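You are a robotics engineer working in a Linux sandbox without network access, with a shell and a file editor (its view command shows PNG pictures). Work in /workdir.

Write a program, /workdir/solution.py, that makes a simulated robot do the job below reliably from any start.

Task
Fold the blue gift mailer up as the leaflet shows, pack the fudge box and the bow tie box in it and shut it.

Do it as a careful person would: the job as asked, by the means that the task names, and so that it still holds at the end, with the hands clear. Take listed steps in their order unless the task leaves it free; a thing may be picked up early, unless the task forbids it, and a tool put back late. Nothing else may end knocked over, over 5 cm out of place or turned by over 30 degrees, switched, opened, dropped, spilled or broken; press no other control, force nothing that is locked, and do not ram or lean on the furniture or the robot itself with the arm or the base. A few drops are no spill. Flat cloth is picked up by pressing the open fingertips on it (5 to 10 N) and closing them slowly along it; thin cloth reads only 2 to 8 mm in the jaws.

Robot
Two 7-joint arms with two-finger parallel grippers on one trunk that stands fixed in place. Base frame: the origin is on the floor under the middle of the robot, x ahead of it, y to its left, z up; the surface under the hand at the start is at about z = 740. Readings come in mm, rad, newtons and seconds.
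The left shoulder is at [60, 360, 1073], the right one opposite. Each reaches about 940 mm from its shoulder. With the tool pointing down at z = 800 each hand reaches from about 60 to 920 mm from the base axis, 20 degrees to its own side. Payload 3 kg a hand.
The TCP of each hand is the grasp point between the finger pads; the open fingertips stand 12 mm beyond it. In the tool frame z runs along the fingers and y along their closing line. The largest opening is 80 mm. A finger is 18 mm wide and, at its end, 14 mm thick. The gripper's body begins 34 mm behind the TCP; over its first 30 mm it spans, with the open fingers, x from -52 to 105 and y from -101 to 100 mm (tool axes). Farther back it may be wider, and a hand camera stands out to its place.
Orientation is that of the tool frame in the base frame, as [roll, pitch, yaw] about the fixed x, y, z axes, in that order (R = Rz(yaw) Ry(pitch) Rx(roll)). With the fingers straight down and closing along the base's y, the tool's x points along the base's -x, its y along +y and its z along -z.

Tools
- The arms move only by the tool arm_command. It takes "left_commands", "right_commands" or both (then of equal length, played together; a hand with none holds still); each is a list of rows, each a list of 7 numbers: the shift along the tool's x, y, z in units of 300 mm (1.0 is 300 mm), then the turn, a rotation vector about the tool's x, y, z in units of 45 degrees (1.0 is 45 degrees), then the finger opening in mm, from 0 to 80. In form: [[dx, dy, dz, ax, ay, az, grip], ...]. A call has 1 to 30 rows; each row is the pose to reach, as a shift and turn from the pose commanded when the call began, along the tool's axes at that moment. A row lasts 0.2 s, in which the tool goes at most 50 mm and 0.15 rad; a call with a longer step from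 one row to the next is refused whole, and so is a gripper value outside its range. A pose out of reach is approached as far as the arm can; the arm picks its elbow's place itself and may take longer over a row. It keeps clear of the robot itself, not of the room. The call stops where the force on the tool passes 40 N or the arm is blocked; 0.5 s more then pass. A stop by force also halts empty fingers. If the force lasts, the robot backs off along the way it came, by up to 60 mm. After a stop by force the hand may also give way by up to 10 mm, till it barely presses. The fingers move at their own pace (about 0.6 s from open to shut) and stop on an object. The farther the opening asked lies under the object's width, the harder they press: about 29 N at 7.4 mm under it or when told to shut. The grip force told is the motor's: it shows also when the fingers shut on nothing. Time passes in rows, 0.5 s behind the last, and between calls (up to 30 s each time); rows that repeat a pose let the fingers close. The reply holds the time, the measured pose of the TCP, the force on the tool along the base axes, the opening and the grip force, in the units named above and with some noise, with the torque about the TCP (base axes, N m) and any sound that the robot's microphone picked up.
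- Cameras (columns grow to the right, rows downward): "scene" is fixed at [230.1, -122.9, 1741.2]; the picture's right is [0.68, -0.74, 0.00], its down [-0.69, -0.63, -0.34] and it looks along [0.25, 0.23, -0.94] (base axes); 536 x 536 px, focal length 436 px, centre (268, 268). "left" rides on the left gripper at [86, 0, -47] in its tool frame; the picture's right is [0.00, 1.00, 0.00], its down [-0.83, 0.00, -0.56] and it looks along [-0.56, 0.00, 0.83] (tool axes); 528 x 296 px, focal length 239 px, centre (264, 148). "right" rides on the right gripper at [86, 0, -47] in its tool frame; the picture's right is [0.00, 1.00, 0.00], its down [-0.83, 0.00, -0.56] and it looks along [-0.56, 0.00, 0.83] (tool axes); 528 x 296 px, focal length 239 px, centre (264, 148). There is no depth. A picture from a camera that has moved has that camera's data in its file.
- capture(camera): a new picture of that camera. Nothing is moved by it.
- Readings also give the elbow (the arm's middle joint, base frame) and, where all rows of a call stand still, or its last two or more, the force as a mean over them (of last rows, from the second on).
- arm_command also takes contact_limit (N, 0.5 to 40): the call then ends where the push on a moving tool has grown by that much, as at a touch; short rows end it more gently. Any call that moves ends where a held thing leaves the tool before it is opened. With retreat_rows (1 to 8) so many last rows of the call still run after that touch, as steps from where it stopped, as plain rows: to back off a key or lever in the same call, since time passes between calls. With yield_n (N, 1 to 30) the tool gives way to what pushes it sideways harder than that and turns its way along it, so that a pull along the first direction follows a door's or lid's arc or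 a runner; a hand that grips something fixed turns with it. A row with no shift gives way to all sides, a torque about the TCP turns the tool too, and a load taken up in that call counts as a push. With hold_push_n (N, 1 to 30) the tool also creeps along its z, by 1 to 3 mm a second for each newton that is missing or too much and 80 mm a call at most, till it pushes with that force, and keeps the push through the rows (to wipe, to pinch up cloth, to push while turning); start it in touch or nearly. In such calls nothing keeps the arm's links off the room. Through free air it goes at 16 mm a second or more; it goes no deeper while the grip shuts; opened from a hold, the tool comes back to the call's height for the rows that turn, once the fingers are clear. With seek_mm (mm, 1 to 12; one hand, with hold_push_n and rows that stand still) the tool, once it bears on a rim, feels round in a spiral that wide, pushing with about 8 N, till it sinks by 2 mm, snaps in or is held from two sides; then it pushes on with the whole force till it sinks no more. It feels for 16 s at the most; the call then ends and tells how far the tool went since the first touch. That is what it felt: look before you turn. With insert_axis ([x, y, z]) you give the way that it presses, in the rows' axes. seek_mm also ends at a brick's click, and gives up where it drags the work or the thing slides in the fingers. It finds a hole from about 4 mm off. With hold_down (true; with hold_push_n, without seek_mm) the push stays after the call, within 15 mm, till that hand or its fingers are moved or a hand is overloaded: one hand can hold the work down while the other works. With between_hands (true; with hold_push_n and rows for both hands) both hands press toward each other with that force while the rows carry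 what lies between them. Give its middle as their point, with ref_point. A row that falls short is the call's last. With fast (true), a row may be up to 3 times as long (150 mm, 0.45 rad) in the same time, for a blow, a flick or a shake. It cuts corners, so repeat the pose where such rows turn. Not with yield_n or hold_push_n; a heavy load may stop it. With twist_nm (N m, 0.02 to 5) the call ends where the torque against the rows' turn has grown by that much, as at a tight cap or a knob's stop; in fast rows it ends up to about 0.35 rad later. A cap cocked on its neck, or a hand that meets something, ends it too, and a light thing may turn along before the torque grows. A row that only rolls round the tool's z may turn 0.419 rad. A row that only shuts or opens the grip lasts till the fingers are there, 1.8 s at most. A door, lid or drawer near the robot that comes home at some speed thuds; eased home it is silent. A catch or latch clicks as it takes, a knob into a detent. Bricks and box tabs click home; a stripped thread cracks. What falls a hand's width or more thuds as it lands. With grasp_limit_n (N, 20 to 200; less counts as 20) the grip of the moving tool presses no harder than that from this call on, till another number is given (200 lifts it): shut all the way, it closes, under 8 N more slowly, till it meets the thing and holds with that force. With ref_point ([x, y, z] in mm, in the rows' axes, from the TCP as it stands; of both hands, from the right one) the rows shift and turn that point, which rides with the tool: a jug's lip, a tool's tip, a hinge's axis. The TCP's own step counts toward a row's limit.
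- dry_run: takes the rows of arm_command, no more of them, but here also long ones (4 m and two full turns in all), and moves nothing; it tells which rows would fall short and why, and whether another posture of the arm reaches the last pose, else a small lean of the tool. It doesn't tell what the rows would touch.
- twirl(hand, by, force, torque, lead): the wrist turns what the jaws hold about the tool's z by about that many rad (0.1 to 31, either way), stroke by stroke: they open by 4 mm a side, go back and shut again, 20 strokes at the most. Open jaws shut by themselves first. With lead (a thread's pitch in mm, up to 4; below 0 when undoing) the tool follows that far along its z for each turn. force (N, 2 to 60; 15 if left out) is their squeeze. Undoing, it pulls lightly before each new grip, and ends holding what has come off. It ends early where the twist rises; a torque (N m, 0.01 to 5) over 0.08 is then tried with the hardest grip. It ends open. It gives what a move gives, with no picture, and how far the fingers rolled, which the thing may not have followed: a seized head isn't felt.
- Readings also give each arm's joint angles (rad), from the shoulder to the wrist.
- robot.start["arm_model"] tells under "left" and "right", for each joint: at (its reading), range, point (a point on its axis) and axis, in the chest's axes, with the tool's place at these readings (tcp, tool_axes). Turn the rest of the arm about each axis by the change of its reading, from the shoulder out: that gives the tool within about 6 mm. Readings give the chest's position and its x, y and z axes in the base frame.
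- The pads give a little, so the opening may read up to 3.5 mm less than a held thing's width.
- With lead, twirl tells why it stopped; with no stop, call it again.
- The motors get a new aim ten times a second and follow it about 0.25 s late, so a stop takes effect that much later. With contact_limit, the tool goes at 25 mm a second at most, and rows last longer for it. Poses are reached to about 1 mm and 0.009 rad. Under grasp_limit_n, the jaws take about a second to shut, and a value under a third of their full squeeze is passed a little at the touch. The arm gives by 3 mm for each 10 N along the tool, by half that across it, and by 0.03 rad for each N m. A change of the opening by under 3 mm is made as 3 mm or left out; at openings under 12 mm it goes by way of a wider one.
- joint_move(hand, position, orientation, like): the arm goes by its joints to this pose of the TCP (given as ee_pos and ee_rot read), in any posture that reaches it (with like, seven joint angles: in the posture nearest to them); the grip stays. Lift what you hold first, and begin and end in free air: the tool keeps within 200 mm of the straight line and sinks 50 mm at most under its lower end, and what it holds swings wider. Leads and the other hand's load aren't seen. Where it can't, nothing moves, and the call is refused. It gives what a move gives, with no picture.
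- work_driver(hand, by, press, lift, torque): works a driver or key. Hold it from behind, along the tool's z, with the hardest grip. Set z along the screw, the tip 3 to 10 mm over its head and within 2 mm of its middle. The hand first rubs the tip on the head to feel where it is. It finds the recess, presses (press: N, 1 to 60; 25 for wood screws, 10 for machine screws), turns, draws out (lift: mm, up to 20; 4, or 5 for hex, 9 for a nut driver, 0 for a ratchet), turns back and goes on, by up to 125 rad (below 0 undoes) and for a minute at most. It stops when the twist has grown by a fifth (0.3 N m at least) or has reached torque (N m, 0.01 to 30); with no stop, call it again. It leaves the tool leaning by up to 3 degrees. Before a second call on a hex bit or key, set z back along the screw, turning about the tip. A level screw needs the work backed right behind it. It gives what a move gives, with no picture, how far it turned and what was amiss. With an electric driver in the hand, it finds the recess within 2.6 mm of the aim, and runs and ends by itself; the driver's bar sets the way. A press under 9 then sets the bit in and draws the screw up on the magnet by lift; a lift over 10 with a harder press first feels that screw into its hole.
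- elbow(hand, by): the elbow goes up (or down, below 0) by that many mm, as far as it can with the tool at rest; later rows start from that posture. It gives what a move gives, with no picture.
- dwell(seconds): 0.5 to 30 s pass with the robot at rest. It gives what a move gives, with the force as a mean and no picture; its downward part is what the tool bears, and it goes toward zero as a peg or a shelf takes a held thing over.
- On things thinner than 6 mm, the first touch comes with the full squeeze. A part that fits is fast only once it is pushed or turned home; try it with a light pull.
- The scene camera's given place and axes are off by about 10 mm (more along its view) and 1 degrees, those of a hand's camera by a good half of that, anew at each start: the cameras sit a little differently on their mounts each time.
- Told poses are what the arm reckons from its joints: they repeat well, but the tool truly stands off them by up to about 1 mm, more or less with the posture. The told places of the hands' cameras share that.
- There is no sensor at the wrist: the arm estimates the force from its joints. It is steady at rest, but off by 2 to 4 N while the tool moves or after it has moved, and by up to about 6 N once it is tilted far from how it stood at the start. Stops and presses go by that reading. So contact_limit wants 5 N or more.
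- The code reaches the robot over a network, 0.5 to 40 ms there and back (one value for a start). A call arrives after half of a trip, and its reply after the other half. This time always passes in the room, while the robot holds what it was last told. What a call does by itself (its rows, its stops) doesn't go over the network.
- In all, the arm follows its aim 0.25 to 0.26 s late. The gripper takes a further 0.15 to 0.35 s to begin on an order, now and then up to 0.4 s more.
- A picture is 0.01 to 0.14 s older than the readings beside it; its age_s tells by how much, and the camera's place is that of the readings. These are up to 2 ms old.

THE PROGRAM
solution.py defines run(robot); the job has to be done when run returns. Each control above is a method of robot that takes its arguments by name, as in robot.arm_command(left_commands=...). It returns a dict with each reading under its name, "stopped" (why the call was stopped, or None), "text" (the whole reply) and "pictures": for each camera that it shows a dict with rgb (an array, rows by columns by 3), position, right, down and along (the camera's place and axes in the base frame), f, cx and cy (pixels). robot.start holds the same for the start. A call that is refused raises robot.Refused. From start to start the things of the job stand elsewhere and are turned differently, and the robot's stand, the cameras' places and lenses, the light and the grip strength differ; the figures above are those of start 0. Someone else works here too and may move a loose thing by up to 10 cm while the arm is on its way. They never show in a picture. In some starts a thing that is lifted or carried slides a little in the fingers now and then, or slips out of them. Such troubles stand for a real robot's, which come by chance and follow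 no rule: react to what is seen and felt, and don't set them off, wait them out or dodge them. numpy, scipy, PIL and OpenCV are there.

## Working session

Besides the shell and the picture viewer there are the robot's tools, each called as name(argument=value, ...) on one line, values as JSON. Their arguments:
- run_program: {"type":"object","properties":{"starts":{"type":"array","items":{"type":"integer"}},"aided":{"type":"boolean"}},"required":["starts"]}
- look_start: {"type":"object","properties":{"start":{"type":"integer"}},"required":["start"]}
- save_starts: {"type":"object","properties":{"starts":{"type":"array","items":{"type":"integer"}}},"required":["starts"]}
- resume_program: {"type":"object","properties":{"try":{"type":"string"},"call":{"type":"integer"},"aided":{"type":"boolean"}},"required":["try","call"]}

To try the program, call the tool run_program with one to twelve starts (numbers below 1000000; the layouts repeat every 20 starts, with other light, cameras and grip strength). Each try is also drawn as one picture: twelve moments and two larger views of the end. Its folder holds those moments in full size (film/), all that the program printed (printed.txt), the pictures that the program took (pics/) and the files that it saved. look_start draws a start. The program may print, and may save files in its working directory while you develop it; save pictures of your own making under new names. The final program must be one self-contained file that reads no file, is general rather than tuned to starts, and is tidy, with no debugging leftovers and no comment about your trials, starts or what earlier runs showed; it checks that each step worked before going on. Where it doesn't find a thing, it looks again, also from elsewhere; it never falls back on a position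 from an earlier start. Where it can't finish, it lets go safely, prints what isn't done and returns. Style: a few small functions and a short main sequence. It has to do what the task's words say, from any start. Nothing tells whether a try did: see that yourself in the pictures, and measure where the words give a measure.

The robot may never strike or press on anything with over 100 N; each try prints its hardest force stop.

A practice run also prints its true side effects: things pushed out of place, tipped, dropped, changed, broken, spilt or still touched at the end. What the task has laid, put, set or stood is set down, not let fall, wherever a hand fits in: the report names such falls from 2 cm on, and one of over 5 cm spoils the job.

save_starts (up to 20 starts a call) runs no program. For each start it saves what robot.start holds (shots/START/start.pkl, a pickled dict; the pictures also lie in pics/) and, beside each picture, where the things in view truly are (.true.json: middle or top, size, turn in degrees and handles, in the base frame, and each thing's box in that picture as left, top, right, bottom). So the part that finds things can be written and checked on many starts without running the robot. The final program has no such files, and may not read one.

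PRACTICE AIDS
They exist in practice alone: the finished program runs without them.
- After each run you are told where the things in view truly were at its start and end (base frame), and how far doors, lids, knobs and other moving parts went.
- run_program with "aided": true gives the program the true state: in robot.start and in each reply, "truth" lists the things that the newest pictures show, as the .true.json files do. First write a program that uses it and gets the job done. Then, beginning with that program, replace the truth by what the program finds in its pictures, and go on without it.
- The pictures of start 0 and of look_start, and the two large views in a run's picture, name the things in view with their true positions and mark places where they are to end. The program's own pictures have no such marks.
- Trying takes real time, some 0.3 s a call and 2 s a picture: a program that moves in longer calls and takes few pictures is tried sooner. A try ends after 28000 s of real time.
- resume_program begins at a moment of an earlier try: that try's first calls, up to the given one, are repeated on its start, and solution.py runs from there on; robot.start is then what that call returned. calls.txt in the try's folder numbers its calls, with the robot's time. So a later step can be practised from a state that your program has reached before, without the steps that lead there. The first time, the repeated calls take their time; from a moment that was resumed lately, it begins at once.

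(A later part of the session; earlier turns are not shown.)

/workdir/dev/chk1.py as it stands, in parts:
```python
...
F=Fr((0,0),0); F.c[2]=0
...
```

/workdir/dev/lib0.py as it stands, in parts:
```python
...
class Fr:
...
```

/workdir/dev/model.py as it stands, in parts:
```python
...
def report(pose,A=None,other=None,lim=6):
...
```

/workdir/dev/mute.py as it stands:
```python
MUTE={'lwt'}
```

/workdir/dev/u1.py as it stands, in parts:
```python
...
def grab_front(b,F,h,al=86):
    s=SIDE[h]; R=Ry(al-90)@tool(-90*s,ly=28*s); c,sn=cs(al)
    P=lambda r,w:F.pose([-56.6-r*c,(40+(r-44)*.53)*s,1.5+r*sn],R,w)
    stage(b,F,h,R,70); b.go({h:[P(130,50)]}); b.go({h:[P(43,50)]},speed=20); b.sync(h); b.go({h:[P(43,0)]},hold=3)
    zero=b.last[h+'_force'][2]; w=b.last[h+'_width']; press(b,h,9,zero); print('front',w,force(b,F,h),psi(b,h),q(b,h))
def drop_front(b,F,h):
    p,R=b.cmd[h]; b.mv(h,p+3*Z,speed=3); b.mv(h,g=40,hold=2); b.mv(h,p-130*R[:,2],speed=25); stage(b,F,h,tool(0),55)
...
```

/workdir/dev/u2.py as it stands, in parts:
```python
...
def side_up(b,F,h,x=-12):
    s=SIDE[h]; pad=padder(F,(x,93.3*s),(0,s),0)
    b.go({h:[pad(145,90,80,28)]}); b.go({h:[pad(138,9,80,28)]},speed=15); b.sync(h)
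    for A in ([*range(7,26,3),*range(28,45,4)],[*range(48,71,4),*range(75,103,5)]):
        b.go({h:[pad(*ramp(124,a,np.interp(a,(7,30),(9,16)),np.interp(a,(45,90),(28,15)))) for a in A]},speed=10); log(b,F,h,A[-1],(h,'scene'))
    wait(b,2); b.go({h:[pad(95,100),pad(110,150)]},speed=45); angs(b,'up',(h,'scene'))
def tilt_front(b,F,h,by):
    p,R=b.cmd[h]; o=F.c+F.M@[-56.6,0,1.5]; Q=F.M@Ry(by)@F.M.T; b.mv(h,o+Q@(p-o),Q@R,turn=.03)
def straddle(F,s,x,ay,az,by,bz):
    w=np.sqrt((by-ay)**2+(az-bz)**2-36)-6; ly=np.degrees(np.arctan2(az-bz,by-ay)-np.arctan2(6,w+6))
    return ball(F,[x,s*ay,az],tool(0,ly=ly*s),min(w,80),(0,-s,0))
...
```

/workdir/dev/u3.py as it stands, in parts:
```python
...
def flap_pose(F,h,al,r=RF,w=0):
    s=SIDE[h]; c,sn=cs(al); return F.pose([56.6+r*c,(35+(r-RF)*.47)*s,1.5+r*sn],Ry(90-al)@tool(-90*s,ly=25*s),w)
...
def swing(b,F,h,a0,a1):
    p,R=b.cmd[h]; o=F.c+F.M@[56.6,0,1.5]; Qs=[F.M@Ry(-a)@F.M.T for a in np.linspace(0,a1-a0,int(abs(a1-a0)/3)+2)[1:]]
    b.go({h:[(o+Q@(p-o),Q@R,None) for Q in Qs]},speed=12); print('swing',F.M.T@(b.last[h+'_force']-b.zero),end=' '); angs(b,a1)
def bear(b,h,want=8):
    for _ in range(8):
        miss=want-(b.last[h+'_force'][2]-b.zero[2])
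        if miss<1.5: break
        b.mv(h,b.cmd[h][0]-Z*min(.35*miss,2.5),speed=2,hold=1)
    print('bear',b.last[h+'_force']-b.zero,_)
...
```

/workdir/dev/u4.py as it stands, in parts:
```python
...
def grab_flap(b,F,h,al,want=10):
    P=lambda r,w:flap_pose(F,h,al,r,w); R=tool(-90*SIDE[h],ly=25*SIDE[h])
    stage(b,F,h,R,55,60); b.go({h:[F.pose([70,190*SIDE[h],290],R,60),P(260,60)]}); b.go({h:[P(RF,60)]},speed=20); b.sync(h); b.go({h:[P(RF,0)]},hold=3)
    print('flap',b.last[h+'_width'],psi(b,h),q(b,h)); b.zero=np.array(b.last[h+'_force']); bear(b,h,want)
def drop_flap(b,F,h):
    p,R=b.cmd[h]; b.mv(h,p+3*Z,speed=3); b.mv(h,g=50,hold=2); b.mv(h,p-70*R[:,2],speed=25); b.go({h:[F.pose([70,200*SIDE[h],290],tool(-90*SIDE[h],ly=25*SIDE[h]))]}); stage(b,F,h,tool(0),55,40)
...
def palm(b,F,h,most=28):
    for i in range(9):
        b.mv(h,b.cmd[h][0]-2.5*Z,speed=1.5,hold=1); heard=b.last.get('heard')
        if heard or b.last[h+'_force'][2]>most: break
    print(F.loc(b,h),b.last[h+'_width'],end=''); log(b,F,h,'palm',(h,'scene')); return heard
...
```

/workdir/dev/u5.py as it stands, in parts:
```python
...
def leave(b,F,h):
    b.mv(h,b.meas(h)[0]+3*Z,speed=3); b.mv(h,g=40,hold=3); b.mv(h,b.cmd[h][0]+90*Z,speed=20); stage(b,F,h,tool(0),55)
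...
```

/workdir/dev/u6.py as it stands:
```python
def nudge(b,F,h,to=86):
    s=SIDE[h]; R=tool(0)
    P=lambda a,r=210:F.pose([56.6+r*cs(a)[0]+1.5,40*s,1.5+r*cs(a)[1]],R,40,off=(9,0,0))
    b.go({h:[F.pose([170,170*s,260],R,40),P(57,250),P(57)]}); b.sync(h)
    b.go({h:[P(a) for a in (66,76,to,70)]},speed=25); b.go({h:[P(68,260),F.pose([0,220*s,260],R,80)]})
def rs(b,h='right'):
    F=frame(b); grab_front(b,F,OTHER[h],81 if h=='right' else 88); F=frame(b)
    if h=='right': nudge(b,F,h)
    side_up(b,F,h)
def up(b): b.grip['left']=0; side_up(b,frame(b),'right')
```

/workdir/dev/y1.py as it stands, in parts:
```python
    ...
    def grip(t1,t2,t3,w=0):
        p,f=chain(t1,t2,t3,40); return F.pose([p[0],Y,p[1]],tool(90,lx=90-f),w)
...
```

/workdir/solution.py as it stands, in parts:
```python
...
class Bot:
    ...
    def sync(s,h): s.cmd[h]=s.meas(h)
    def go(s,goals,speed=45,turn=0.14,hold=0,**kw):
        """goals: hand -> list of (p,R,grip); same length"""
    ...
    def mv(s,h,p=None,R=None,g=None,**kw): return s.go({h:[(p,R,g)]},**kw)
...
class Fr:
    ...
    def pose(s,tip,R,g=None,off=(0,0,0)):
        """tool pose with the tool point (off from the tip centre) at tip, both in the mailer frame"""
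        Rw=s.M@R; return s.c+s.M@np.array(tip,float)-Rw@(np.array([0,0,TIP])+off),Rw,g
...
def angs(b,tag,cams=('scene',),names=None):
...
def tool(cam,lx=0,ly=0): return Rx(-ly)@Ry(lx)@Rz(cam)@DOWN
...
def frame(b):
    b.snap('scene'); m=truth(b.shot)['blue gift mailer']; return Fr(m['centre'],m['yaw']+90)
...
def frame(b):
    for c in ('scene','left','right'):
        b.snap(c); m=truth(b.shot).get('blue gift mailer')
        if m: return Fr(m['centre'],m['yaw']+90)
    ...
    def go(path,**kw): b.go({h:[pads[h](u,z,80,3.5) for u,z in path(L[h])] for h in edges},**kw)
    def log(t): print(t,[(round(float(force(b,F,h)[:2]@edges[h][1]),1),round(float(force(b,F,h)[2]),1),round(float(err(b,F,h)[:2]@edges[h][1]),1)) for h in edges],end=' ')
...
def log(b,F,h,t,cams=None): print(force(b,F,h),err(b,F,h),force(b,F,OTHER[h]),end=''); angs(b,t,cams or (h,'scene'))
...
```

resume_program(try="067_start12", call=214, aided=true)

```text
start 12: the program ran to its end; ended at 357 s after 39 calls; force stops 0; side effects: post box front is still touched; post box right side is still touched; post box right inner is still touched; picture: runs/068_start12/film.png
truly, at the start (base frame, mm): blue gift mailer middle [453.0, 1.0, 741.0], turned -92.0 degrees; fudge box middle [481.0, -343.0, 749.0], turned 102.0 degrees; blue gift mailer inside top [457.0, 1.0, 743.0], turned -92.0 degrees; bow tie box middle [493.0, 328.0, 749.0], turned 135.0 degrees; blue gift mailer left inner wall middle [459.0, 195.0, 741.0], turned to 0.0 degrees (shut 90.0, open 0.0); blue gift mailer left back ear middle [543.0, 114.0, 741.0], turned to 0.0 degrees (shut 90.0, open 0.0); blue gift mailer left wall top middle [458.0, 161.0, 741.0], turned to 0.0 degrees (shut 90.0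, open 0.0); blue gift mailer left outer wall middle [457.0, 126.0, 741.0], turned to -0.0 degrees (shut 90.0, open 0.0); blue gift mailer right inner wall middle [448.0, -193.0, 741.0], turned to 0.0 degrees (shut 90.0, open 0.0); blue gift mailer left lid wing middle [631.0, 101.0, 741.0], turned to 0.0 degrees (shut 90.0, open 0.0); blue gift mailer right lid wing middle [625.0, -109.0, 741.0], turned to 0.0 degrees (shut 90.0, open 0.0); blue gift mailer right back ear middle [537.0, -116.0, 741.0], turned to 0.0 degrees (shut 90.0, open 0.0); blue gift mailer right wall top middle [449.0, -159.0, 741.0], turned to 0.0 degrees (shut 90.0, open 0.0); blue gift mailer right outer wall middle [450.0, -124.0, 741.0], turned to -0.0 degrees (shut 90.0, open 0.0); blue gift mailer left front ear middle [370.0, 118.0, 741.0], turned to -0.0 degrees (shut 90.0, open 0.0); blue gift mailer back wall middle [541.0, -1.0, 741.0], turned to -0.0 degrees (shut 90.0, open 0.0)
truly, at the end (base frame, mm): blue gift mailer middle [462.0, 2.0, 741.0], turned -92.0 degrees; fudge box middle [481.0, -343.0, 749.0], turned 102.0 degrees; bow tie box middle [493.0, 328.0, 749.0], turned 135.0 degrees; blue gift mailer right inner wall middle [460.0, -71.0, 784.0], turned to 114.2 degrees (shut 90.0, open 0.0); blue gift mailer right wall top middle [459.0, -90.0, 807.0], turned to 33.5 degrees (shut 90.0, open 0.0); blue gift mailer right outer wall middle [459.0, -92.0, 773.0], turned to 89.7 degrees (shut 90.0, open 0.0); blue gift mailer right front ear middle [428.0, -87.0, 771.0], turned to 89.5 degrees (shut 90.0, open 0.0); blue gift mailer front wall middle [406.0, 4.0, 773.0], turned to 90.5 degrees (shut 90.0, open 0.0); blue gift mailer left front ear middle [434.0, 96.0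, 771.0], turned to 81.8 degrees (shut 90.0, open 0.0); blue gift mailer left outer wall middle [467.0, 127.0, 742.0], turned to 0.1 degrees (shut 90.0, open 0.0); blue gift mailer left back ear middle [508.0, 96.0, 778.0], turned to 76.7 degrees (shut 90.0, open 0.0); blue gift mailer back wall middle [529.0, -1.0, 772.0], turned to 71.8 degrees (shut 90.0, open 0.0); blue gift mailer right lid wing middle [545.0, -106.0, 856.0], turned to 15.4 degrees (shut 90.0, open 0.0); blue gift mailer left wall top middle [468.0, 161.0, 742.0], turned to -0.6 degrees (shut 90.0, open 0.0); blue gift mailer lid middle [555.0, -2.0, 854.0], turned to 0.9 degrees (shut 90.0, open 0.0); blue gift mailer left inner wall middle [469.0, 195.0, 749.0], turned to 14.0 degrees (shut 90.0, open 0.0)
truly, parts that move: blue gift mailer left inner wall turns from 90 (shut) to 0 (open) degrees: 0 at the start, 0 to 14 on the way, 14 at the end; blue gift mailer left back ear turns from 90 (shut) to 0 (open) degrees: 0 at the start, 0 to 76.7 on the way, 76.7 at the end; blue gift mailer left wall top turns from 90 (shut) to 0 (open) degrees: 0 at the start, -0.6 to 0 on the way, -0.6 at the end; blue gift mailer left outer wall turns from 90 (shut) to 0 (open) degrees: -0 at the start, -0 to 0.1 on the way, 0.1 at the end; blue gift mailer right inner wall turns from 90 (shut) to 0 (open) degrees: 0 at the start, 0 to 114.2 on the way, 114.2 at the end; blue gift mailer left lid wing turns from 90 (shut) to 0 (open) degrees: 0 at the start, 0 to 0.2 on the way, 0.2 at the end; blue gift mailer right lid wing turns from 90 (shut) to 0 (open) degrees: 0 at the start, 0 to 15.4 on the way, 15.4 at the end; blue gift mailer right back ear turns from 90 (shut) to 0 (open) degrees: 0 at the start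, 0 to 97.7 on the way, 92.6 at the end
[ 1.  -0.5 -1. ] [ 0.6 -0.1 -0.2] [-0.9  3.6  9.3]44 ([462.0, 3.0, 742.0], -92.0, 0) bw=75 fw=81 lbe=77 lfe=82 l=1 rbe=76 rfe=80 riw=30 rlw=15 row=24 rwt=10
[-0.5  0.2 -0.1] [0.6 0.2 0.3] [-0.6  3.1  8.8]100 ([462.0, 3.0, 742.0], -92.0, 0) bw=72 fw=81 lbe=77 lfe=82 l=1 rbe=88 rfe=89 riw=25 rlw=15 row=87 rwt=7
up ([462.0, 3.0, 742.0], -92.0, 0) bw=72 fw=81 lbe=77 lfe=82 rbe=76 rfe=80 riw=16 rlw=15 row=45 rwt=1
END up t 335.4
[0.  0.  1.8] [ 0.3 -0.9  0.9] [ 0.1 -0.1  4.4]5 ([463.0, 3.0, 741.0], -92.0, 0) bw=70 fw=91 lbe=77 lfe=82 liw=14 l=1 rfe=90 riw=80 rlw=15 row=90 rwt=38
[-0.9  2.2 19.1] [-0.   1.4  8.3] [-0.1  1.1  4.2]6 ([463.0, 3.0, 741.0], -92.0, 0) bw=70 fw=91 lbe=77 lfe=82 liw=14 l=1 rfe=90 riw=106 rlw=15 row=89 rwt=32
[-0.7 10.8 28.7] [-0.2  5.6 11.9] [0.4 0.7 4. ]7 ([463.0, 3.0, 741.0], -92.0, 0) bw=70 fw=91 lbe=77 lfe=82 liw=14 l=1 rfe=90 riw=114 rlw=15 row=90 rwt=32
26.4 36.0[-1.4 13.9 25.1] [-0.5  7.4 11.5] [ 0.4 -2.   4.3]w10 ([462.0, 2.0, 741.0], -92.0, 0) bw=71 fw=91 lbe=77 lfe=82 liw=14 l=1 rfe=90 riw=114 rlw=15 row=90 rwt=33
END rr t 354.4
26.4 35.8
SHORT right [-0.3  7.2 13.7] 0.02 [-2.0, 12.1, 33.1] [-0.682, 1.018, 1.18, 2.344, -1.384, 0.906, 1.518]
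every row is in reach
halted
```

```bash
cd /workdir
cat >> dev/u6.py <<'E'
def v1(b,h='right'):
    o=OTHER[h]; b.grip[o]=0; F=frame(b); drop_front(b,F,o); F=frame(b); grab_flap(b,F,o,76.5); swing(b,F,o,76.5,86); bear(b,o,10); b.F=F; side_up(b,frame(b),h); swing(b,F,o,86,92); bear(b,o,10)
def roll(b,F,h,x=-22):
    s=SIDE[h]; S=lambda k:straddle(F,s,x,*k)
    K=np.array([(190,85,240,56),(140,112,196,62),(88,118,138,48),(62,104,108,40),(54,87,96,42),(54,62,95.5,36),(62,42,95.5,28),(72,33,95.5,26)],float)
    b.go({h:[S(K[0]+(0,65,0,65)),S(K[0])]},speed=30); b.sync(h)
    for i in range(1,len(K)):
        b.go({h:[S(k) for k in np.linspace(K[i-1],K[i],4)[1:]]},speed=8 if i>2 else 15,turn=.08)
        if i>3: log(b,F,h,i,(h,'scene'))
    b.go({h:[F.pose([x,88.5*s,28],tool(0),15)]},speed=3,hold=2)
    b.go({h:[F.pose([x,89.8*s,27],tool(0),10)]},speed=3,hold=3); print(b.last[h+'_width'],b.last[h+'_grasp_force'],end=''); log(b,F,h,'w10',(h,'scene'))
def rc(b,h='right'):
    o=OTHER[h]; F=frame(b); b.grip[o]=0; b.mv(h,g=7,hold=3); print(b.last[h+'_width'],b.last[h+'_grasp_force'],end=''); log(b,F,h,'g7',(h,'scene'))
    drop_flap(b,F,o); F=frame(b); angs(b,'',('scene',)); grab_front(b,F,o,81); tilt_front(b,F,o,10); log(b,F,h,'tilt',(h,'scene'))
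    ok=palm(b,F,h,26)
    if not ok: b.mv(h,g=12,hold=2); ok=b.last.get('heard') or palm(b,F,h,31)
    leave(b,F,h); drop_front(b,F,o); angs(b,'out',('scene',))
E
dev/go.sh "v1 rr rc ls lr lc" "dev/u1.py dev/u2.py dev/u3.py dev/u4.py dev/u5.py dev/u6.py dev/mute.py"; sed -i 's/^def rr(b,h=.right.): b.grip\[OTHER\[h\]\]=0; roll(b,frame(b),h)/&/' solution.py
```

```text
(no output)
```

resume_program(try="067_start12", call=214, aided=true)

```text
start 12: the program ran to its end; ended at 370 s after 39 calls; force stops 1, the hardest at 50 N; side effects: post box flap is still touched; post box right roll is still touched; post box right inner is still touched; picture: runs/069_start12/film.png
truly, at the start (base frame, mm): blue gift mailer middle [453.0, 1.0, 741.0], turned -92.0 degrees; fudge box middle [481.0, -343.0, 749.0], turned 102.0 degrees; blue gift mailer inside top [457.0, 1.0, 743.0], turned -92.0 degrees; bow tie box middle [493.0, 328.0, 749.0], turned 135.0 degrees; blue gift mailer left inner wall middle [459.0, 195.0, 741.0], turned to 0.0 degrees (shut 90.0, open 0.0); blue gift mailer left back ear middle [543.0, 114.0, 741.0], turned to 0.0 degrees (shut 90.0, open 0.0); blue gift mailer left wall top middle [458.0, 161.0, 741.0], turned to 0.0 degrees (shut 90.0, open 0.0); blue gift mailer left outer wall middle [457.0, 126.0, 741.0], turned to -0.0 degrees (shut 90.0, open 0.0); blue gift mailer right inner wall middle [448.0, -193.0, 741.0], turned to 0.0 degrees (shut 90.0, open 0.0); blue gift mailer left lid wing middle [631.0, 101.0, 741.0], turned to 0.0 degrees (shut 90.0, open 0.0); blue gift mailer right lid wing middle [625.0, -109.0, 741.0], turned to 0.0 degrees (shut 90.0, open 0.0); blue gift mailer right back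 ear middle [537.0, -116.0, 741.0], turned to 0.0 degrees (shut 90.0, open 0.0); blue gift mailer right wall top middle [449.0, -159.0, 741.0], turned to 0.0 degrees (shut 90.0, open 0.0); blue gift mailer right outer wall middle [450.0, -124.0, 741.0], turned to -0.0 degrees (shut 90.0, open 0.0); blue gift mailer left front ear middle [370.0, 118.0, 741.0], turned to -0.0 degrees (shut 90.0, open 0.0); blue gift mailer back wall middle [541.0, -1.0, 741.0], turned to -0.0 degrees (shut 90.0, open 0.0)
truly, at the end (base frame, mm): blue gift mailer middle [469.0, 24.0, 747.0], turned -94.0 degrees; blue gift mailer inside top [473.0, 24.0, 748.0], turned -94.0 degrees; bow tie box middle [493.0, 328.0, 749.0], turned 135.0 degrees; blue gift mailer right inner wall middle [459.0, -111.0, 827.0], turned to 35.2 degrees (shut 90.0, open 0.0); blue gift mailer right wall top middle [459.0, -110.0, 794.0], turned to 4.0 degrees (shut 90.0, open 0.0); blue gift mailer tuck flap middle [516.0, 9.0, 946.0], turned to -2.9 degrees (shut 90.0, open 0.0); blue gift mailer right front ear middle [424.0, -69.0, 776.0], turned to 79.9 degrees (shut 90.0, open 0.0); blue gift mailer right outer wall middle [461.0, -88.0, 766.0], turned to 54.8 degrees (shut 90.0, open 0.0); blue gift mailer right lid wing middle [502.0, -86.0, 857.0], turned to 34.9 degrees (shut 90.0, open 0.0); blue gift mailer right back ear middle [495.0, -72.0, 773.0], turned to 84.7 degrees (shut 90.0, open 0.0); blue gift mailer lid middle [523.0, 13.0, 864.0], turned to 8.9 degrees (shut 90.0, open 0.0); blue gift mailer left lid wing middle [531.0, 118.0, 870.0], turned to 0.2 degrees (shut 90.0, open 0.0); blue gift mailer front wall middle [407.0, 27.0, 777.0], turned to 78.6 degrees (shut 90.0, open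 0.0); blue gift mailer back wall middle [527.0, 18.0, 778.0], turned to 86.8 degrees (shut 90.0, open 0.0); blue gift mailer left back ear middle [510.0, 115.0, 784.0], turned to 76.6 degrees (shut 90.0, open 0.0); blue gift mailer left front ear middle [438.0, 118.0, 786.0], turned to 81.7 degrees (shut 90.0, open 0.0)
truly, parts that move: blue gift mailer left inner wall turns from 90 (shut) to 0 (open) degrees: 0 at the start, 0 to 14 on the way, 14 at the end; blue gift mailer left back ear turns from 90 (shut) to 0 (open) degrees: 0 at the start, 0 to 76.7 on the way, 76.6 at the end; blue gift mailer left wall top turns from 90 (shut) to 0 (open) degrees: 0 at the start, -0.6 to 0 on the way, -0.6 at the end; blue gift mailer left outer wall turns from 90 (shut) to 0 (open) degrees: -0 at the start, -0 to 0.1 on the way, 0.1 at the end; blue gift mailer right inner wall turns from 90 (shut) to 0 (open) degrees: 0 at the start, 0 to 50.8 on the way, 35.2 at the end; blue gift mailer left lid wing turns from 90 (shut) to 0 (open) degrees: 0 at the start, 0 to 0.2 on the way, 0.2 at the end; blue gift mailer right lid wing turns from 90 (shut) to 0 (open) degrees: 0 at the start, 0 to 34.9 on the way, 34.9 at the end; blue gift mailer right back ear turns from 90 (shut) to 0 (open) degrees: 0 at the start, 0 to 88.7 on the way, 84.7 at the end
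flap 2.9 50 [-0.7, 0.92, 1.31, 1.97, -0.48, 0.92, -0.78]
bear [ 3.3 -2.4 10. ] 3
swing [ 4.6 -0.5 12.2] 86 ([461.0, 2.0, 742.0], -92.0, 0) bw=84 fw=81 lbe=77 lfe=82 l=2 rbe=76 rfe=80 rlw=15
bear [ 4.6 -0.7 12.2] 0
[-0.4 -0.2 -1. ] [-0.5 -0.2 -0.1] [ 2.6  1.3 13. ]44 ([461.0, 3.0, 742.0], -92.0, 0) bw=84 fw=81 lbe=77 lfe=82 l=2 rbe=76 rfe=80 riw=29 rlw=15 row=25 rwt=10
[-0.   0.1 -0.5] [-0.4  0.1  0.5] [ 2.8  1.3 13.2]100 ([461.0, 3.0, 741.0], -92.0, 0) bw=84 fw=79 lbe=77 lfe=82 l=2 rfe=88 riw=27 rlw=15 row=86 rwt=8
up ([461.0, 3.0, 742.0], -92.0, 0) bw=84 lbe=77 lfe=82 l=2 rbe=79 rfe=80 riw=16 rlw=15 row=43 rwt=1
swing [ 0.3  0.  14. ] 92 ([460.0, 2.0, 741.0], -92.0, 0) bw=87 lbe=77 lfe=82 l=5 rbe=82 rfe=80 riw=16 rlw=15 row=40 rwt=1
bear [ 0.3  0.  14. ] 0
END v1 t 361.3
STOP stopped in row 3 (right hand): the force on the tool passed its limit at 50 N (the readings are from after the stop); the commanded pose is now the me
halted
```

```bash
cd /workdir; ls runs/069_start12/film | tr '\n' ' '; tail -8 runs/069_start12/calls.txt | cut -c1-150; cat mont.py; cat dev/chk3.py
```

```text
00_320s.png 01_321s.png 02_332s.png 03_345s.png 04_345s.png 05_352s.png 06_352s.png 07_355s.png 08_359s.png 09_360s.png 10_361s.png 11_370s.png 246 360.3 s capture
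247 361.3 s dwell
248 361.3 s capture
249 363.1 s arm_command
250 364.9 s arm_command
251 366.6 s arm_command
252 368.9 s arm_command
253 369.9 s arm_command
import sys
from PIL import Image
# usage: mont.py out cols scale rot files...
out,cols,sc,rot=sys.argv[1],int(sys.argv[2]),float(sys.argv[3]),int(sys.argv[4])
ims=[Image.open(f).convert('RGB').rotate(rot) for f in sys.argv[5:]]
ims=[i.resize((int(i.width*sc),int(i.height*sc)),Image.LANCZOS) for i in ims]
w=max(i.width for i in ims);h=max(i.height for i in ims)
W=Image.new('RGB',(w*cols,h*((len(ims)+cols-1)//cols)))
for k,i in enumerate(ims): W.paste(i,(w*(k%cols),h*(k//cols)))
W.save(out)
import sys; sys.path.insert(0,'dev')
for f in ('lib0','st','u1','u2'): exec(open(f'dev/{f}.py').read())
from model import *
F=Fr((0,0),0); F.c[2]=0
al=87; c,sn=cs(al); Lp=F.pose([-56.6-43*c,39.5,1.5+43*sn],Ry(al-90)@tool(-90,ly=28),3)
A=dict(fw=87,bw=58,rfe=90,rbe=90,row=90,rlw=38)
for k in [(54,87,96,42),(54,62,95.5,36),(62,42,95.5,28),(72,33,95.5,26)]:
    P=straddle(F,-1,-12,*k); print(k,round(P[2]),report(P,A,Lp,lim=10))
```

View /workdir/runs/069_start12/film.png

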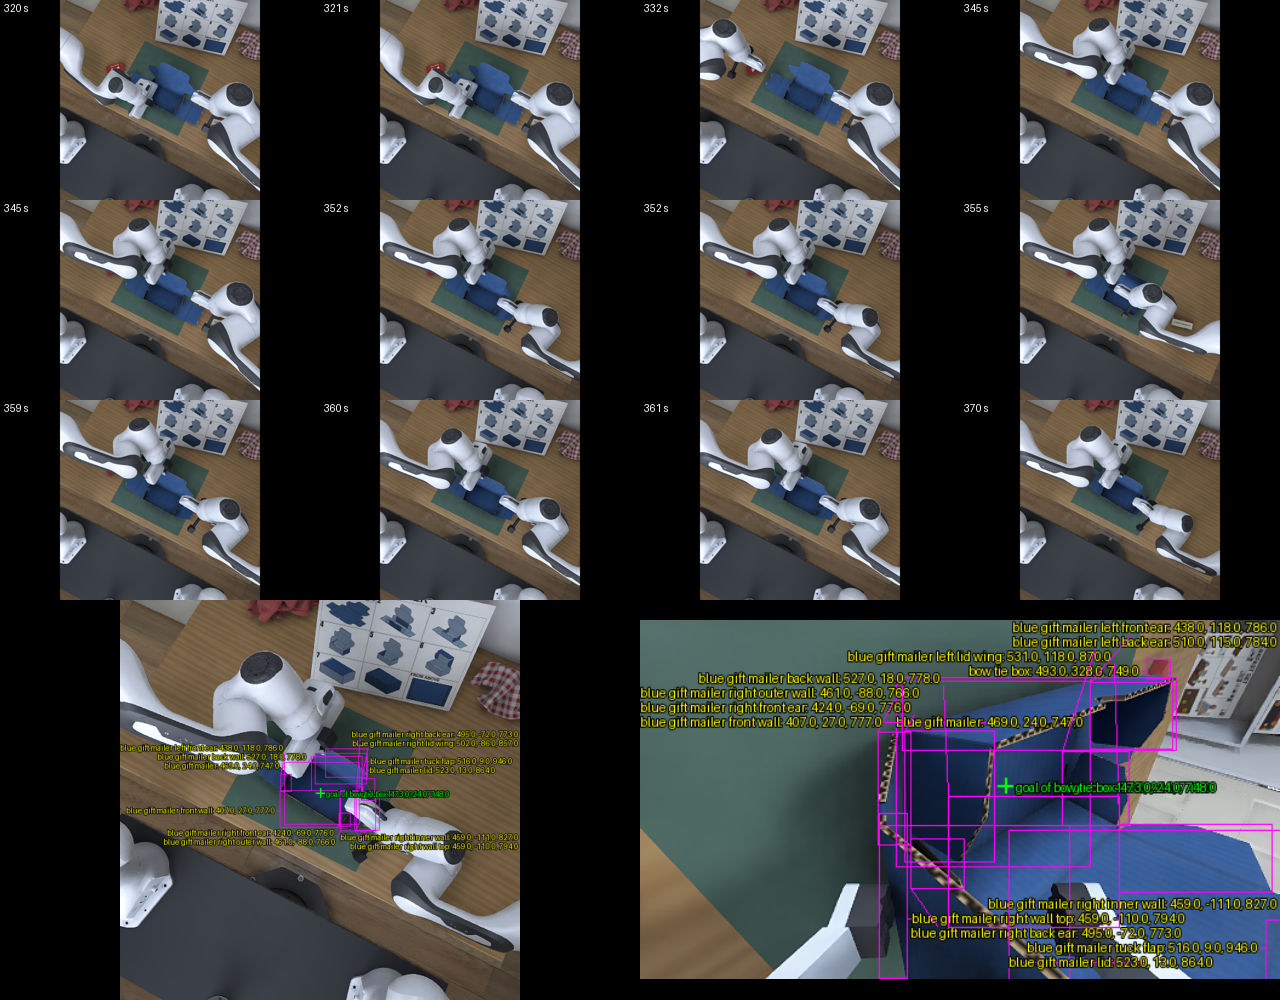

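```bash
cd /workdir; cat > dev/chk4.py <<'E'
import sys; sys.path.insert(0,'dev')
for f in ('lib0','st','u1','u2','u3'): exec(open(f'dev/{f}.py').read())
from model import *
F=Fr((0,0),0); F.c[2]=0
Lp=flap_pose(F,'left',92,w=3)
A=dict(fw=80,bw=87,l=5,rfe=85,rbe=85,row=60,rlw=15,riw=16)
for k in [(140,112,196,62),(88,118,138,48),(62,104,108,40),(54,87,96,42),(54,62,95.5,36),(62,42,95.5,28),(72,33,95.5,26)]:
    P=straddle(F,-1,-22,*k); print(k,round(P[2]),round(np.degrees(np.arccos(-P[1][2,2]))),[r for r in report(P,A,Lp,lim=22) if 'lw' in r or 'H.' in r or '/l ' in r])
E
python3 dev/chk4.py; python3 mont.py /tmp/a.png 2 1.3 0 runs/069_start12/film/10_361s.png runs/069_start12/film/11_370s.png
```

```text
(140, 112, 196, 62) 69 37 []
(88, 118, 138, 48) 80 50 ['block/rlw 12']
(62, 104, 108, 40) 73 50 ['block/rlw 12']
(54, 87, 96, 42) 55 41 ['block/rlw 12']
(54, 62, 95.5, 36) 43 25 ['block/rlw 12', 'wrist/rlw 19']
(62, 42, 95.5, 28) 30 13 ['block/rlw 12', 'wrist/rlw 22']
(72, 33, 95.5, 26) 18 2 ['block/rlw 14']
```

View /tmp/a.png

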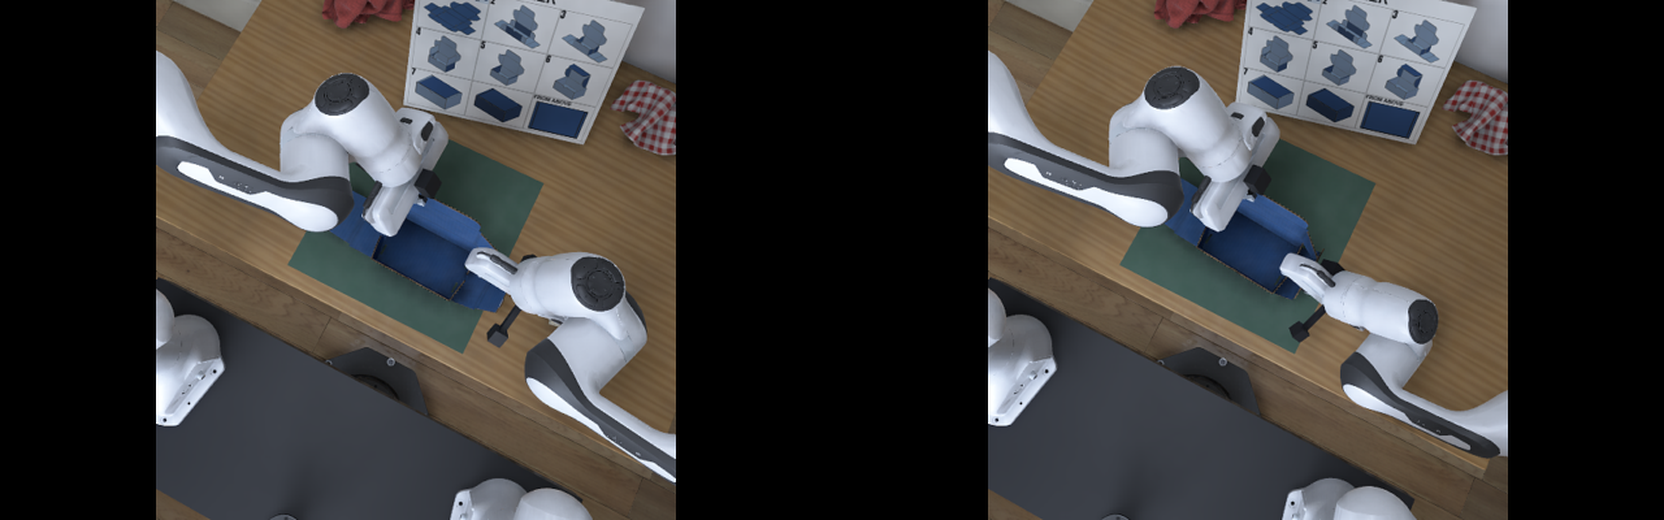

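```bash
cd /workdir; cat > dev/x.py <<'E'
MUTE={'lwt','lbe','lfe','liw','llw'}
def rr(b,h='right',x=-22):
    b.grip['left']=0; F=frame(b); s=SIDE[h]; S=lambda k:straddle(F,s,x,*k)
    K=np.array([(190,85,240,56),(140,112,196,62),(88,118,138,48),(62,104,108,40),(54,87,96,42)],float)
    b.go({h:[S(K[0]+(0,65,0,65)),S(K[0])]},speed=30); b.sync(h)
    for i in range(1,4):
        for k in np.linspace(K[i-1],K[i],4)[1:]:
            b.go({h:[S(k)]},speed=8 if i>2 else 15,turn=.08)
            if i>1: log(b,F,h,i,(h,'scene'))
E
dev/go.sh "rr" "dev/u1.py dev/u2.py dev/u3.py dev/u4.py dev/u5.py dev/u6.py dev/x.py"
```

```text
(no output)
```

resume_program(try="069_start12", call=247, aided=true)

```text
start 12: the program ran to its end; ended at 377 s after 24 calls; force stops 0; side effects: post box flap is still touched; post box right roll is still touched; post box right inner is still touched; picture: runs/070_start12/film.png
truly, at the start (base frame, mm): blue gift mailer middle [453.0, 1.0, 741.0], turned -92.0 degrees; fudge box middle [481.0, -343.0, 749.0], turned 102.0 degrees; blue gift mailer inside top [457.0, 1.0, 743.0], turned -92.0 degrees; bow tie box middle [493.0, 328.0, 749.0], turned 135.0 degrees; blue gift mailer left inner wall middle [459.0, 195.0, 741.0], turned to 0.0 degrees (shut 90.0, open 0.0); blue gift mailer left back ear middle [543.0, 114.0, 741.0], turned to 0.0 degrees (shut 90.0, open 0.0); blue gift mailer left wall top middle [458.0, 161.0, 741.0], turned to 0.0 degrees (shut 90.0, open 0.0); blue gift mailer left outer wall middle [457.0, 126.0, 741.0], turned to -0.0 degrees (shut 90.0, open 0.0); blue gift mailer right inner wall middle [448.0, -193.0, 741.0], turned to 0.0 degrees (shut 90.0, open 0.0); blue gift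 mailer left lid wing middle [631.0, 101.0, 741.0], turned to 0.0 degrees (shut 90.0, open 0.0); blue gift mailer right lid wing middle [625.0, -109.0, 741.0], turned to 0.0 degrees (shut 90.0, open 0.0); blue gift mailer right back ear middle [537.0, -116.0, 741.0], turned to 0.0 degrees (shut 90.0, open 0.0); blue gift mailer right wall top middle [449.0, -159.0, 741.0], turned to 0.0 degrees (shut 90.0, open 0.0); blue gift mailer right outer wall middle [450.0, -124.0, 741.0], turned to -0.0 degrees (shut 90.0, open 0.0); blue gift mailer left front ear middle [370.0, 118.0, 741.0], turned to -0.0 degrees (shut 90.0, open 0.0); blue gift mailer back wall middle [541.0, -1.0, 741.0], turned to -0.0 degrees (shut 90.0, open 0.0)
truly, at the end (base frame, mm): blue gift mailer middle [490.0, 22.0, 747.0], turned -104.0 degrees; blue gift mailer inside top [494.0, 21.0, 748.0], turned -104.0 degrees; bow tie box middle [493.0, 328.0, 749.0], turned 135.0 degrees; blue gift mailer right inner wall middle [454.0, -120.0, 819.0], turned to 42.8 degrees (shut 90.0, open 0.0); blue gift mailer tuck flap middle [508.0, 6.0, 943.0], turned to -8.7 degrees (shut 90.0, open 0.0); blue gift mailer right wall top middle [455.0, -116.0, 786.0], turned to 2.0 degrees (shut 90.0, open 0.0); blue gift mailer right front ear middle [429.0, -61.0, 776.0], turned to 79.9 degrees (shut 90.0, open 0.0); blue gift mailer right outer wall middle [461.0, -91.0, 763.0], turned to 45.0 degrees (shut 90.0, open 0.0); blue gift mailer right lid wing middle [494.0, -92.0, 855.0], turned to 20.3 degrees (shut 90.0, open 0.0); blue gift mailer right back ear middle [497.0, -74.0, 771.0], turned to 88.1 degrees (shut 90.0, open 0.0); blue gift mailer lid middle [526.0, 7.0, 863.0], turned to 12.9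 degrees (shut 90.0, open 0.0); blue gift mailer left lid wing middle [552.0, 108.0, 869.0], turned to 0.2 degrees (shut 90.0, open 0.0); blue gift mailer front wall middle [429.0, 36.0, 777.0], turned to 78.6 degrees (shut 90.0, open 0.0); blue gift mailer back wall middle [543.0, 7.0, 778.0], turned to 92.4 degrees (shut 90.0, open 0.0); blue gift mailer left back ear middle [543.0, 106.0, 781.0], turned to 76.6 degrees (shut 90.0, open 0.0); blue gift mailer left front ear middle [475.0, 120.0, 786.0], turned to 81.7 degrees (shut 90.0, open 0.0)
truly, parts that move: blue gift mailer left inner wall turns from 90 (shut) to 0 (open) degrees: 0 at the start, 0 to 14 on the way, 14 at the end; blue gift mailer left back ear turns from 90 (shut) to 0 (open) degrees: 0 at the start, 0 to 76.7 on the way, 76.6 at the end; blue gift mailer left wall top turns from 90 (shut) to 0 (open) degrees: 0 at the start, 0 to 0 on the way, 0 at the end; blue gift mailer left outer wall turns from 90 (shut) to 0 (open) degrees: -0 at the start, -0 to 0.1 on the way, 0.1 at the end; blue gift mailer right inner wall turns from 90 (shut) to 0 (open) degrees: 0 at the start, 0 to 52.2 on the way, 42.8 at the end; blue gift mailer left lid wing turns from 90 (shut) to 0 (open) degrees: 0 at the start, 0 to 0.2 on the way, 0.2 at the end; blue gift mailer right lid wing turns from 90 (shut) to 0 (open) degrees: 0 at the start, 0 to 20.3 on the way, 20.3 at the end; blue gift mailer right back ear turns from 90 (shut) to 0 (open) degrees: 0 at the start, 0 to 88.7 on the way, 88.1 at the end
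[ 0.6  1.9 -1.7] [ 0.6  1.1 -0. ] [ 1.5  4.8 12.7]2 ([461.0, 4.0, 742.0], -92.0, 0) bw=86 fw=79 l=8 rbe=79 rfe=80 riw=26 rlw=20 row=36 rwt=-1 tf=-1
[ 1.2  0.7 -1.7] [0.1 0.7 0. ] [ 0.9  3.7 11.5]2 ([460.0, 3.0, 741.0], -92.0, 0) bw=86 fw=79 l=8 rbe=79 rfe=80 riw=29 rlw=20 row=34 rwt=2 tf=-2
[-0.4 -5.5  4.6] [ 0.6 -1.2  2. ] [ 0.3  4.2 10.8]2 ([462.0, 4.0, 741.0], -93.0, 0) bw=87 fw=79 l=7 rbe=83 rfe=80 riw=37 rlw=20 row=45 rwt=4 tf=-2
[ -5.1 -16.4  16.3] [ 0.5 -5.5  5.6] [ 2.1  8.7 10.8]3 ([465.0, 7.0, 742.0], -94.0, 0) bw=88 fw=79 l=7 rbe=84 rfe=80 riw=38 rlw=20 row=46 rwt=3 tf=-3
[ -7.3 -19.8  20.9] [ 0.  -6.5  6.4] [-0.2 11.7 14.1]3 ([477.0, 15.0, 744.0], -99.0, 1) bw=92 fw=79 l=7 rbe=88 rfe=80 riw=41 rlw=20 row=46 rwt=2 tf=-5
[ -7.8 -23.   21.5] [-0.7 -7.8  6.7] [ 2.8 13.3 19.2]3 ([490.0, 22.0, 747.0], -104.0, 3) bw=92 fw=79 l=13 rbe=88 rfe=80 riw=43 rlw=20 row=45 rwt=2 tf=-9
END rr t 376.6
```

```bash
cd /workdir
for r in 060 061; do grep -n "1[345][0-9] (" runs/${r}_start12/printed.txt | cut -c1-200; grep -n "^f[12]" runs/${r}_start12/printed.txt | cut -c1-160; done
```

```text
13:[1.2 1.4 1.2] [-0.3  1.2  0.2] [-0.6  2.5 15.5]151 ([462.0, 3.0, 742.0], -94.0, 0) bw=137 fw=18 lbe=-4 lfe=1 l=18 rlw=40 tf=3
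17:[-3.7  1.   3.4] [-0.2 -0.2  2.2] [ 3.9 -1.3 14.3]140 ([467.0, 3.0, 742.0], -93.0, 0) bw=77 fw=135 lbe=-1 l=7 rbe=-1
18:[-5.6  0.8  7.6] [-0.9 -0.2  3.6] [ 4.3 -1.3 14.3]146 ([467.0, 3.0, 741.0], -93.0, 0) bw=77 fw=139 lbe=-1 lfe=-4 l=7 rbe=-1 rfe=-4
14:f1 ([462.0, 3.0, 742.0], -94.0, 0) bw=77 fw=18 lbe=-1 lfe=1 l=7 rbe=-1 rlw=40 tf=2
19:f2 ([467.0, 3.0, 742.0], -93.0, 0) bw=77 fw=81 lbe=-1 lfe=-1 l=7 rfe=-1 rlw=40
7:[ 0.3  0.7 -0.8] [0.1 0.9 0.9] [-1.3  2.9 16.7]151 ([461.0, 2.0, 742.0], -93.0, 0) bw=137 fw=18 lbe=-3 lfe=1 l=12 rlw=15 tf=2
11:[-3.4  0.5  3.9] [-0.7  0.9  2.4] [ 3.7  0.9 15.9]140 ([464.0, 1.0, 741.0], -92.0, 0) bw=76 fw=136 lbe=-1 lfe=-1 l=1 rbe=-1 rfe=-1
12:[-5.2 -0.3  7.1] [-1.2  1.   2.9] [ 3.7  0.7 15.8]144 ([464.0, 1.0, 741.0], -92.0, 0) bw=76 fw=139 lbe=-1 lfe=-4 l=1 rbe=-1 rfe=-4
8:f1 ([461.0, 2.0, 742.0], -93.0, 0) bw=76 fw=18 lbe=-1 lfe=1 l=1 rbe=-1 rlw=15 tf=2
13:f2 ([464.0, 1.0, 742.0], -92.0, 0) bw=76 fw=81 lbe=-1 lfe=-1 l=1 rfe=-1 rlw=15
```

```bash
cd /workdir; tail -16 runs/062_start12/printed.txt | cut -c1-230; echo; tail -12 runs/059_start12/printed.txt | cut -c1-230
```

```text
[0.7 0.2 0.9] [ 1.8 -0.5  0.8] [-0.   1.4  8. ]4 ([462.0, 1.0, 741.0], -92.0, 0) bw=70 fw=90 lbe=43 lfe=80 rfe=90 riw=40 rlw=14 row=90 rwt=36
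[0.2 1.9 2.7] [1.4 0.2 1.7] [0.6 0.  7.8]5 ([462.0, 1.0, 741.0], -92.0, 0) bw=70 fw=90 lbe=43 lfe=80 liw=14 rfe=90 riw=66 rlw=14 row=90 rwt=50
[-0.6  1.9 23.1] [ 1.6  1.2 10. ] [0.7 0.6 7.4]6 ([462.0, 1.0, 741.0], -92.0, 0) bw=70 fw=90 lbe=43 lfe=80 liw=14 rfe=90 riw=101 rlw=14 row=90 rwt=36
[-0.6  8.5 27.8] [ 1.5  4.7 11.8] [ 1.3 -0.8  7.1]7 ([462.0, 1.0, 741.0], -92.0, 0) bw=71 fw=90 lbe=43 lfe=80 liw=14 rfe=90 riw=113 rlw=14 row=90 rwt=34
25.2 33.0[ 0.5 15.4 22.6] [ 1.3  6.4 11.2] [ 2.6 -2.   7.5]w10 ([462.0, 0.0, 741.0], -92.0, 0) bw=71 fw=90 lbe=43 lfe=80 liw=14 rfe=90 riw=113 rlw=14 row=90 rwt=36
END rr t 330.1
24.9 32.8
[-1.7  4.9 19.7] [1.3 3.1 8.6] [1.2 1.7 0.8]w ([462.0, -2.0, 741.0], -92.0, 0) bw=76 fw=83 lbe=43 lfe=80 l=5 rfe=90 riw=116 rlw=14 row=90 rwt=41 tf=1
[-1.6  2.7 17.1] [0.9 1.8 7.1] [6.8 2.3 0.4]74 ([461.0, -1.0, 741.0], -91.0, 0) bw=77 fw=83 lbe=43 lfe=80 l=17 rfe=90 riw=117 rlw=14 row=90 rwt=46 tf=1
[-5.8  0.7 17.2] [-0.9  1.3  6.5] [11.7  1.7 -1.3]68 ([458.0, -1.0, 742.0], -90.0, 0) bw=77 fw=83 lbe=43 lfe=80 l=17 rfe=90 riw=117 row=90 rwt=48 tf=1
[-9.7 -4.8 15.3] [-1.6 -0.2  5.3] [11.3  1.5 -1.5]64 ([454.0, 1.0, 742.0], -88.0, 1) bw=78 fw=83 lbe=43 lfe=80 l=16 rfe=90 riw=124 row=90 rwt=53 tf=1
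[-12.5 -88.3  21.2] 10.7[-4.7 -6.1 31. ] [ 1.4  0.6 11.7] [1.5 0.2 0.2]palm ([452.0, 2.0, 742.0], -87.0, 0) bw=85 fw=83 lbe=43 lfe=80 l=7 rfe=90 riw=104 row=90 rwt=76 tf=1
NOTE heard=click, click
[-12.6 -86.1  20.4] 12.8[-2.9 -0.3 32.8] [ 1.3  2.5 13.4] [ 0.8  0.3 -0.5]palm ([457.0, 2.0, 741.0], -91.0, 0) bw=88 fw=83 lbe=43 lfe=80 l=6 rfe=90 riw=97 row=90 rwt=84 tf=1
out ([458.0, 2.0, 741.0], -91.0, 0) bw=88 fw=88 lbe=43 lfe=80 l=6 rfe=90 riw=91 row=90 rwt=88 tf=1
END rc t 381.1

g 3 33.4
[-11.2 -89.5  23. ] 9.3[-9.8  0.5  8. ] [-4.5  1.7  2.7] [ 8.8 -0.3 -2.3]dn ([443.0, 1.0, 743.0], -89.0, 1) bw=84 fw=91 l=10 rfe=90 riw=119 row=90 rwt=60 tf=1
[-11.2 -89.5  23. ] 9.6[-8.3  0.7 15.3] [-4.5  1.7  5.2] [ 8.4 -0.4 -2.5]dn ([443.0, 1.0, 742.0], -89.0, 1) bw=85 fw=91 l=10 rfe=90 riw=119 row=90 rwt=60 tf=1
[-11.1 -89.3  23. ] 9.6[-9.3  0.9 18. ] [-4.4  1.9  7.7] [ 8.2 -0.2 -2.4]dn ([443.0, 1.0, 742.0], -89.0, 0) bw=85 fw=91 l=10 rfe=90 riw=119 row=90 rwt=60 tf=1
[-11.1 -89.2  23.1] 9.6[-10.6  -1.3  27.7] [-4.4  2.1 10.3] [ 8.4 -0.5 -2.6]dn ([443.0, 1.0, 742.0], -89.0, 0) bw=85 fw=91 l=10 rfe=90 riw=119 row=90 rwt=61 tf=1
g 7 11.4
[-11.4 -88.   21.3] 9.9[-13.9   0.1  29.8] [-4.7  3.3 11. ] [ 3.7 -0.4  0.2]dn ([444.0, 2.0, 742.0], -90.0, 0) bw=89 fw=91 l=5 rfe=90 riw=105 row=90 rwt=75 tf=1
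g 10 2.3
NOTE heard=click, click
SHORT right [-4.6  3.6 13.2] 0.02 [-14.0, 0.0, 34.8] [2.536, -0.915, -2.063, 2.368, -1.361, 0.798, 1.548]
every row is in reach
halted
```

```bash
cd /workdir
cat >> dev/u6.py <<'E'
MUTE={'lwt','lbe','lfe','liw','llw'}
def v1(b,h='right'):
    o=OTHER[h]; b.grip[o]=0; F=frame(b); drop_front(b,F,o); F=frame(b); grab_flap(b,F,o,76.5); side_up(b,frame(b),h)
def roll(b,F,h,x=-18):
    s=SIDE[h]; S=lambda k:straddle(F,s,x,*k)
    K=np.array([(190,85,240,56),(140,112,196,62),(88,118,138,48),(62,104,108,40),(54,87,96,42),(54,62,95.5,36),(62,42,95.5,28),(72,33,95.5,26)],float)
    b.go({h:[S(K[0]+(0,65,0,65)),S(K[0])]},speed=30); b.sync(h)
    for i in range(1,len(K)):
        b.go({h:[S(k) for k in np.linspace(K[i-1],K[i],4)[1:]]},speed=8 if i>2 else 15,turn=.08)
        if i>1: log(b,F,h,i,(h,'scene'))
        if i==4 and h=='right': swing(b,F,OTHER[h],76.5,93)
    b.go({h:[F.pose([x,88.5*s,28],tool(0),15)]},speed=3,hold=2)
    b.go({h:[F.pose([x,89.8*s,27],tool(0),10)]},speed=3,hold=3); print(b.last[h+'_width'],b.last[h+'_grasp_force'],end=''); log(b,F,h,'w10',(h,'scene'))
def rr(b,h='right'): b.zero=getattr(b,'zero',np.zeros(3)); b.grip[OTHER[h]]=0; roll(b,frame(b),h)
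E
dev/go.sh "v1 rr rc ls lr lc" "dev/u1.py dev/u2.py dev/u3.py dev/u4.py dev/u5.py dev/u6.py"
```

```text
(no output)
```

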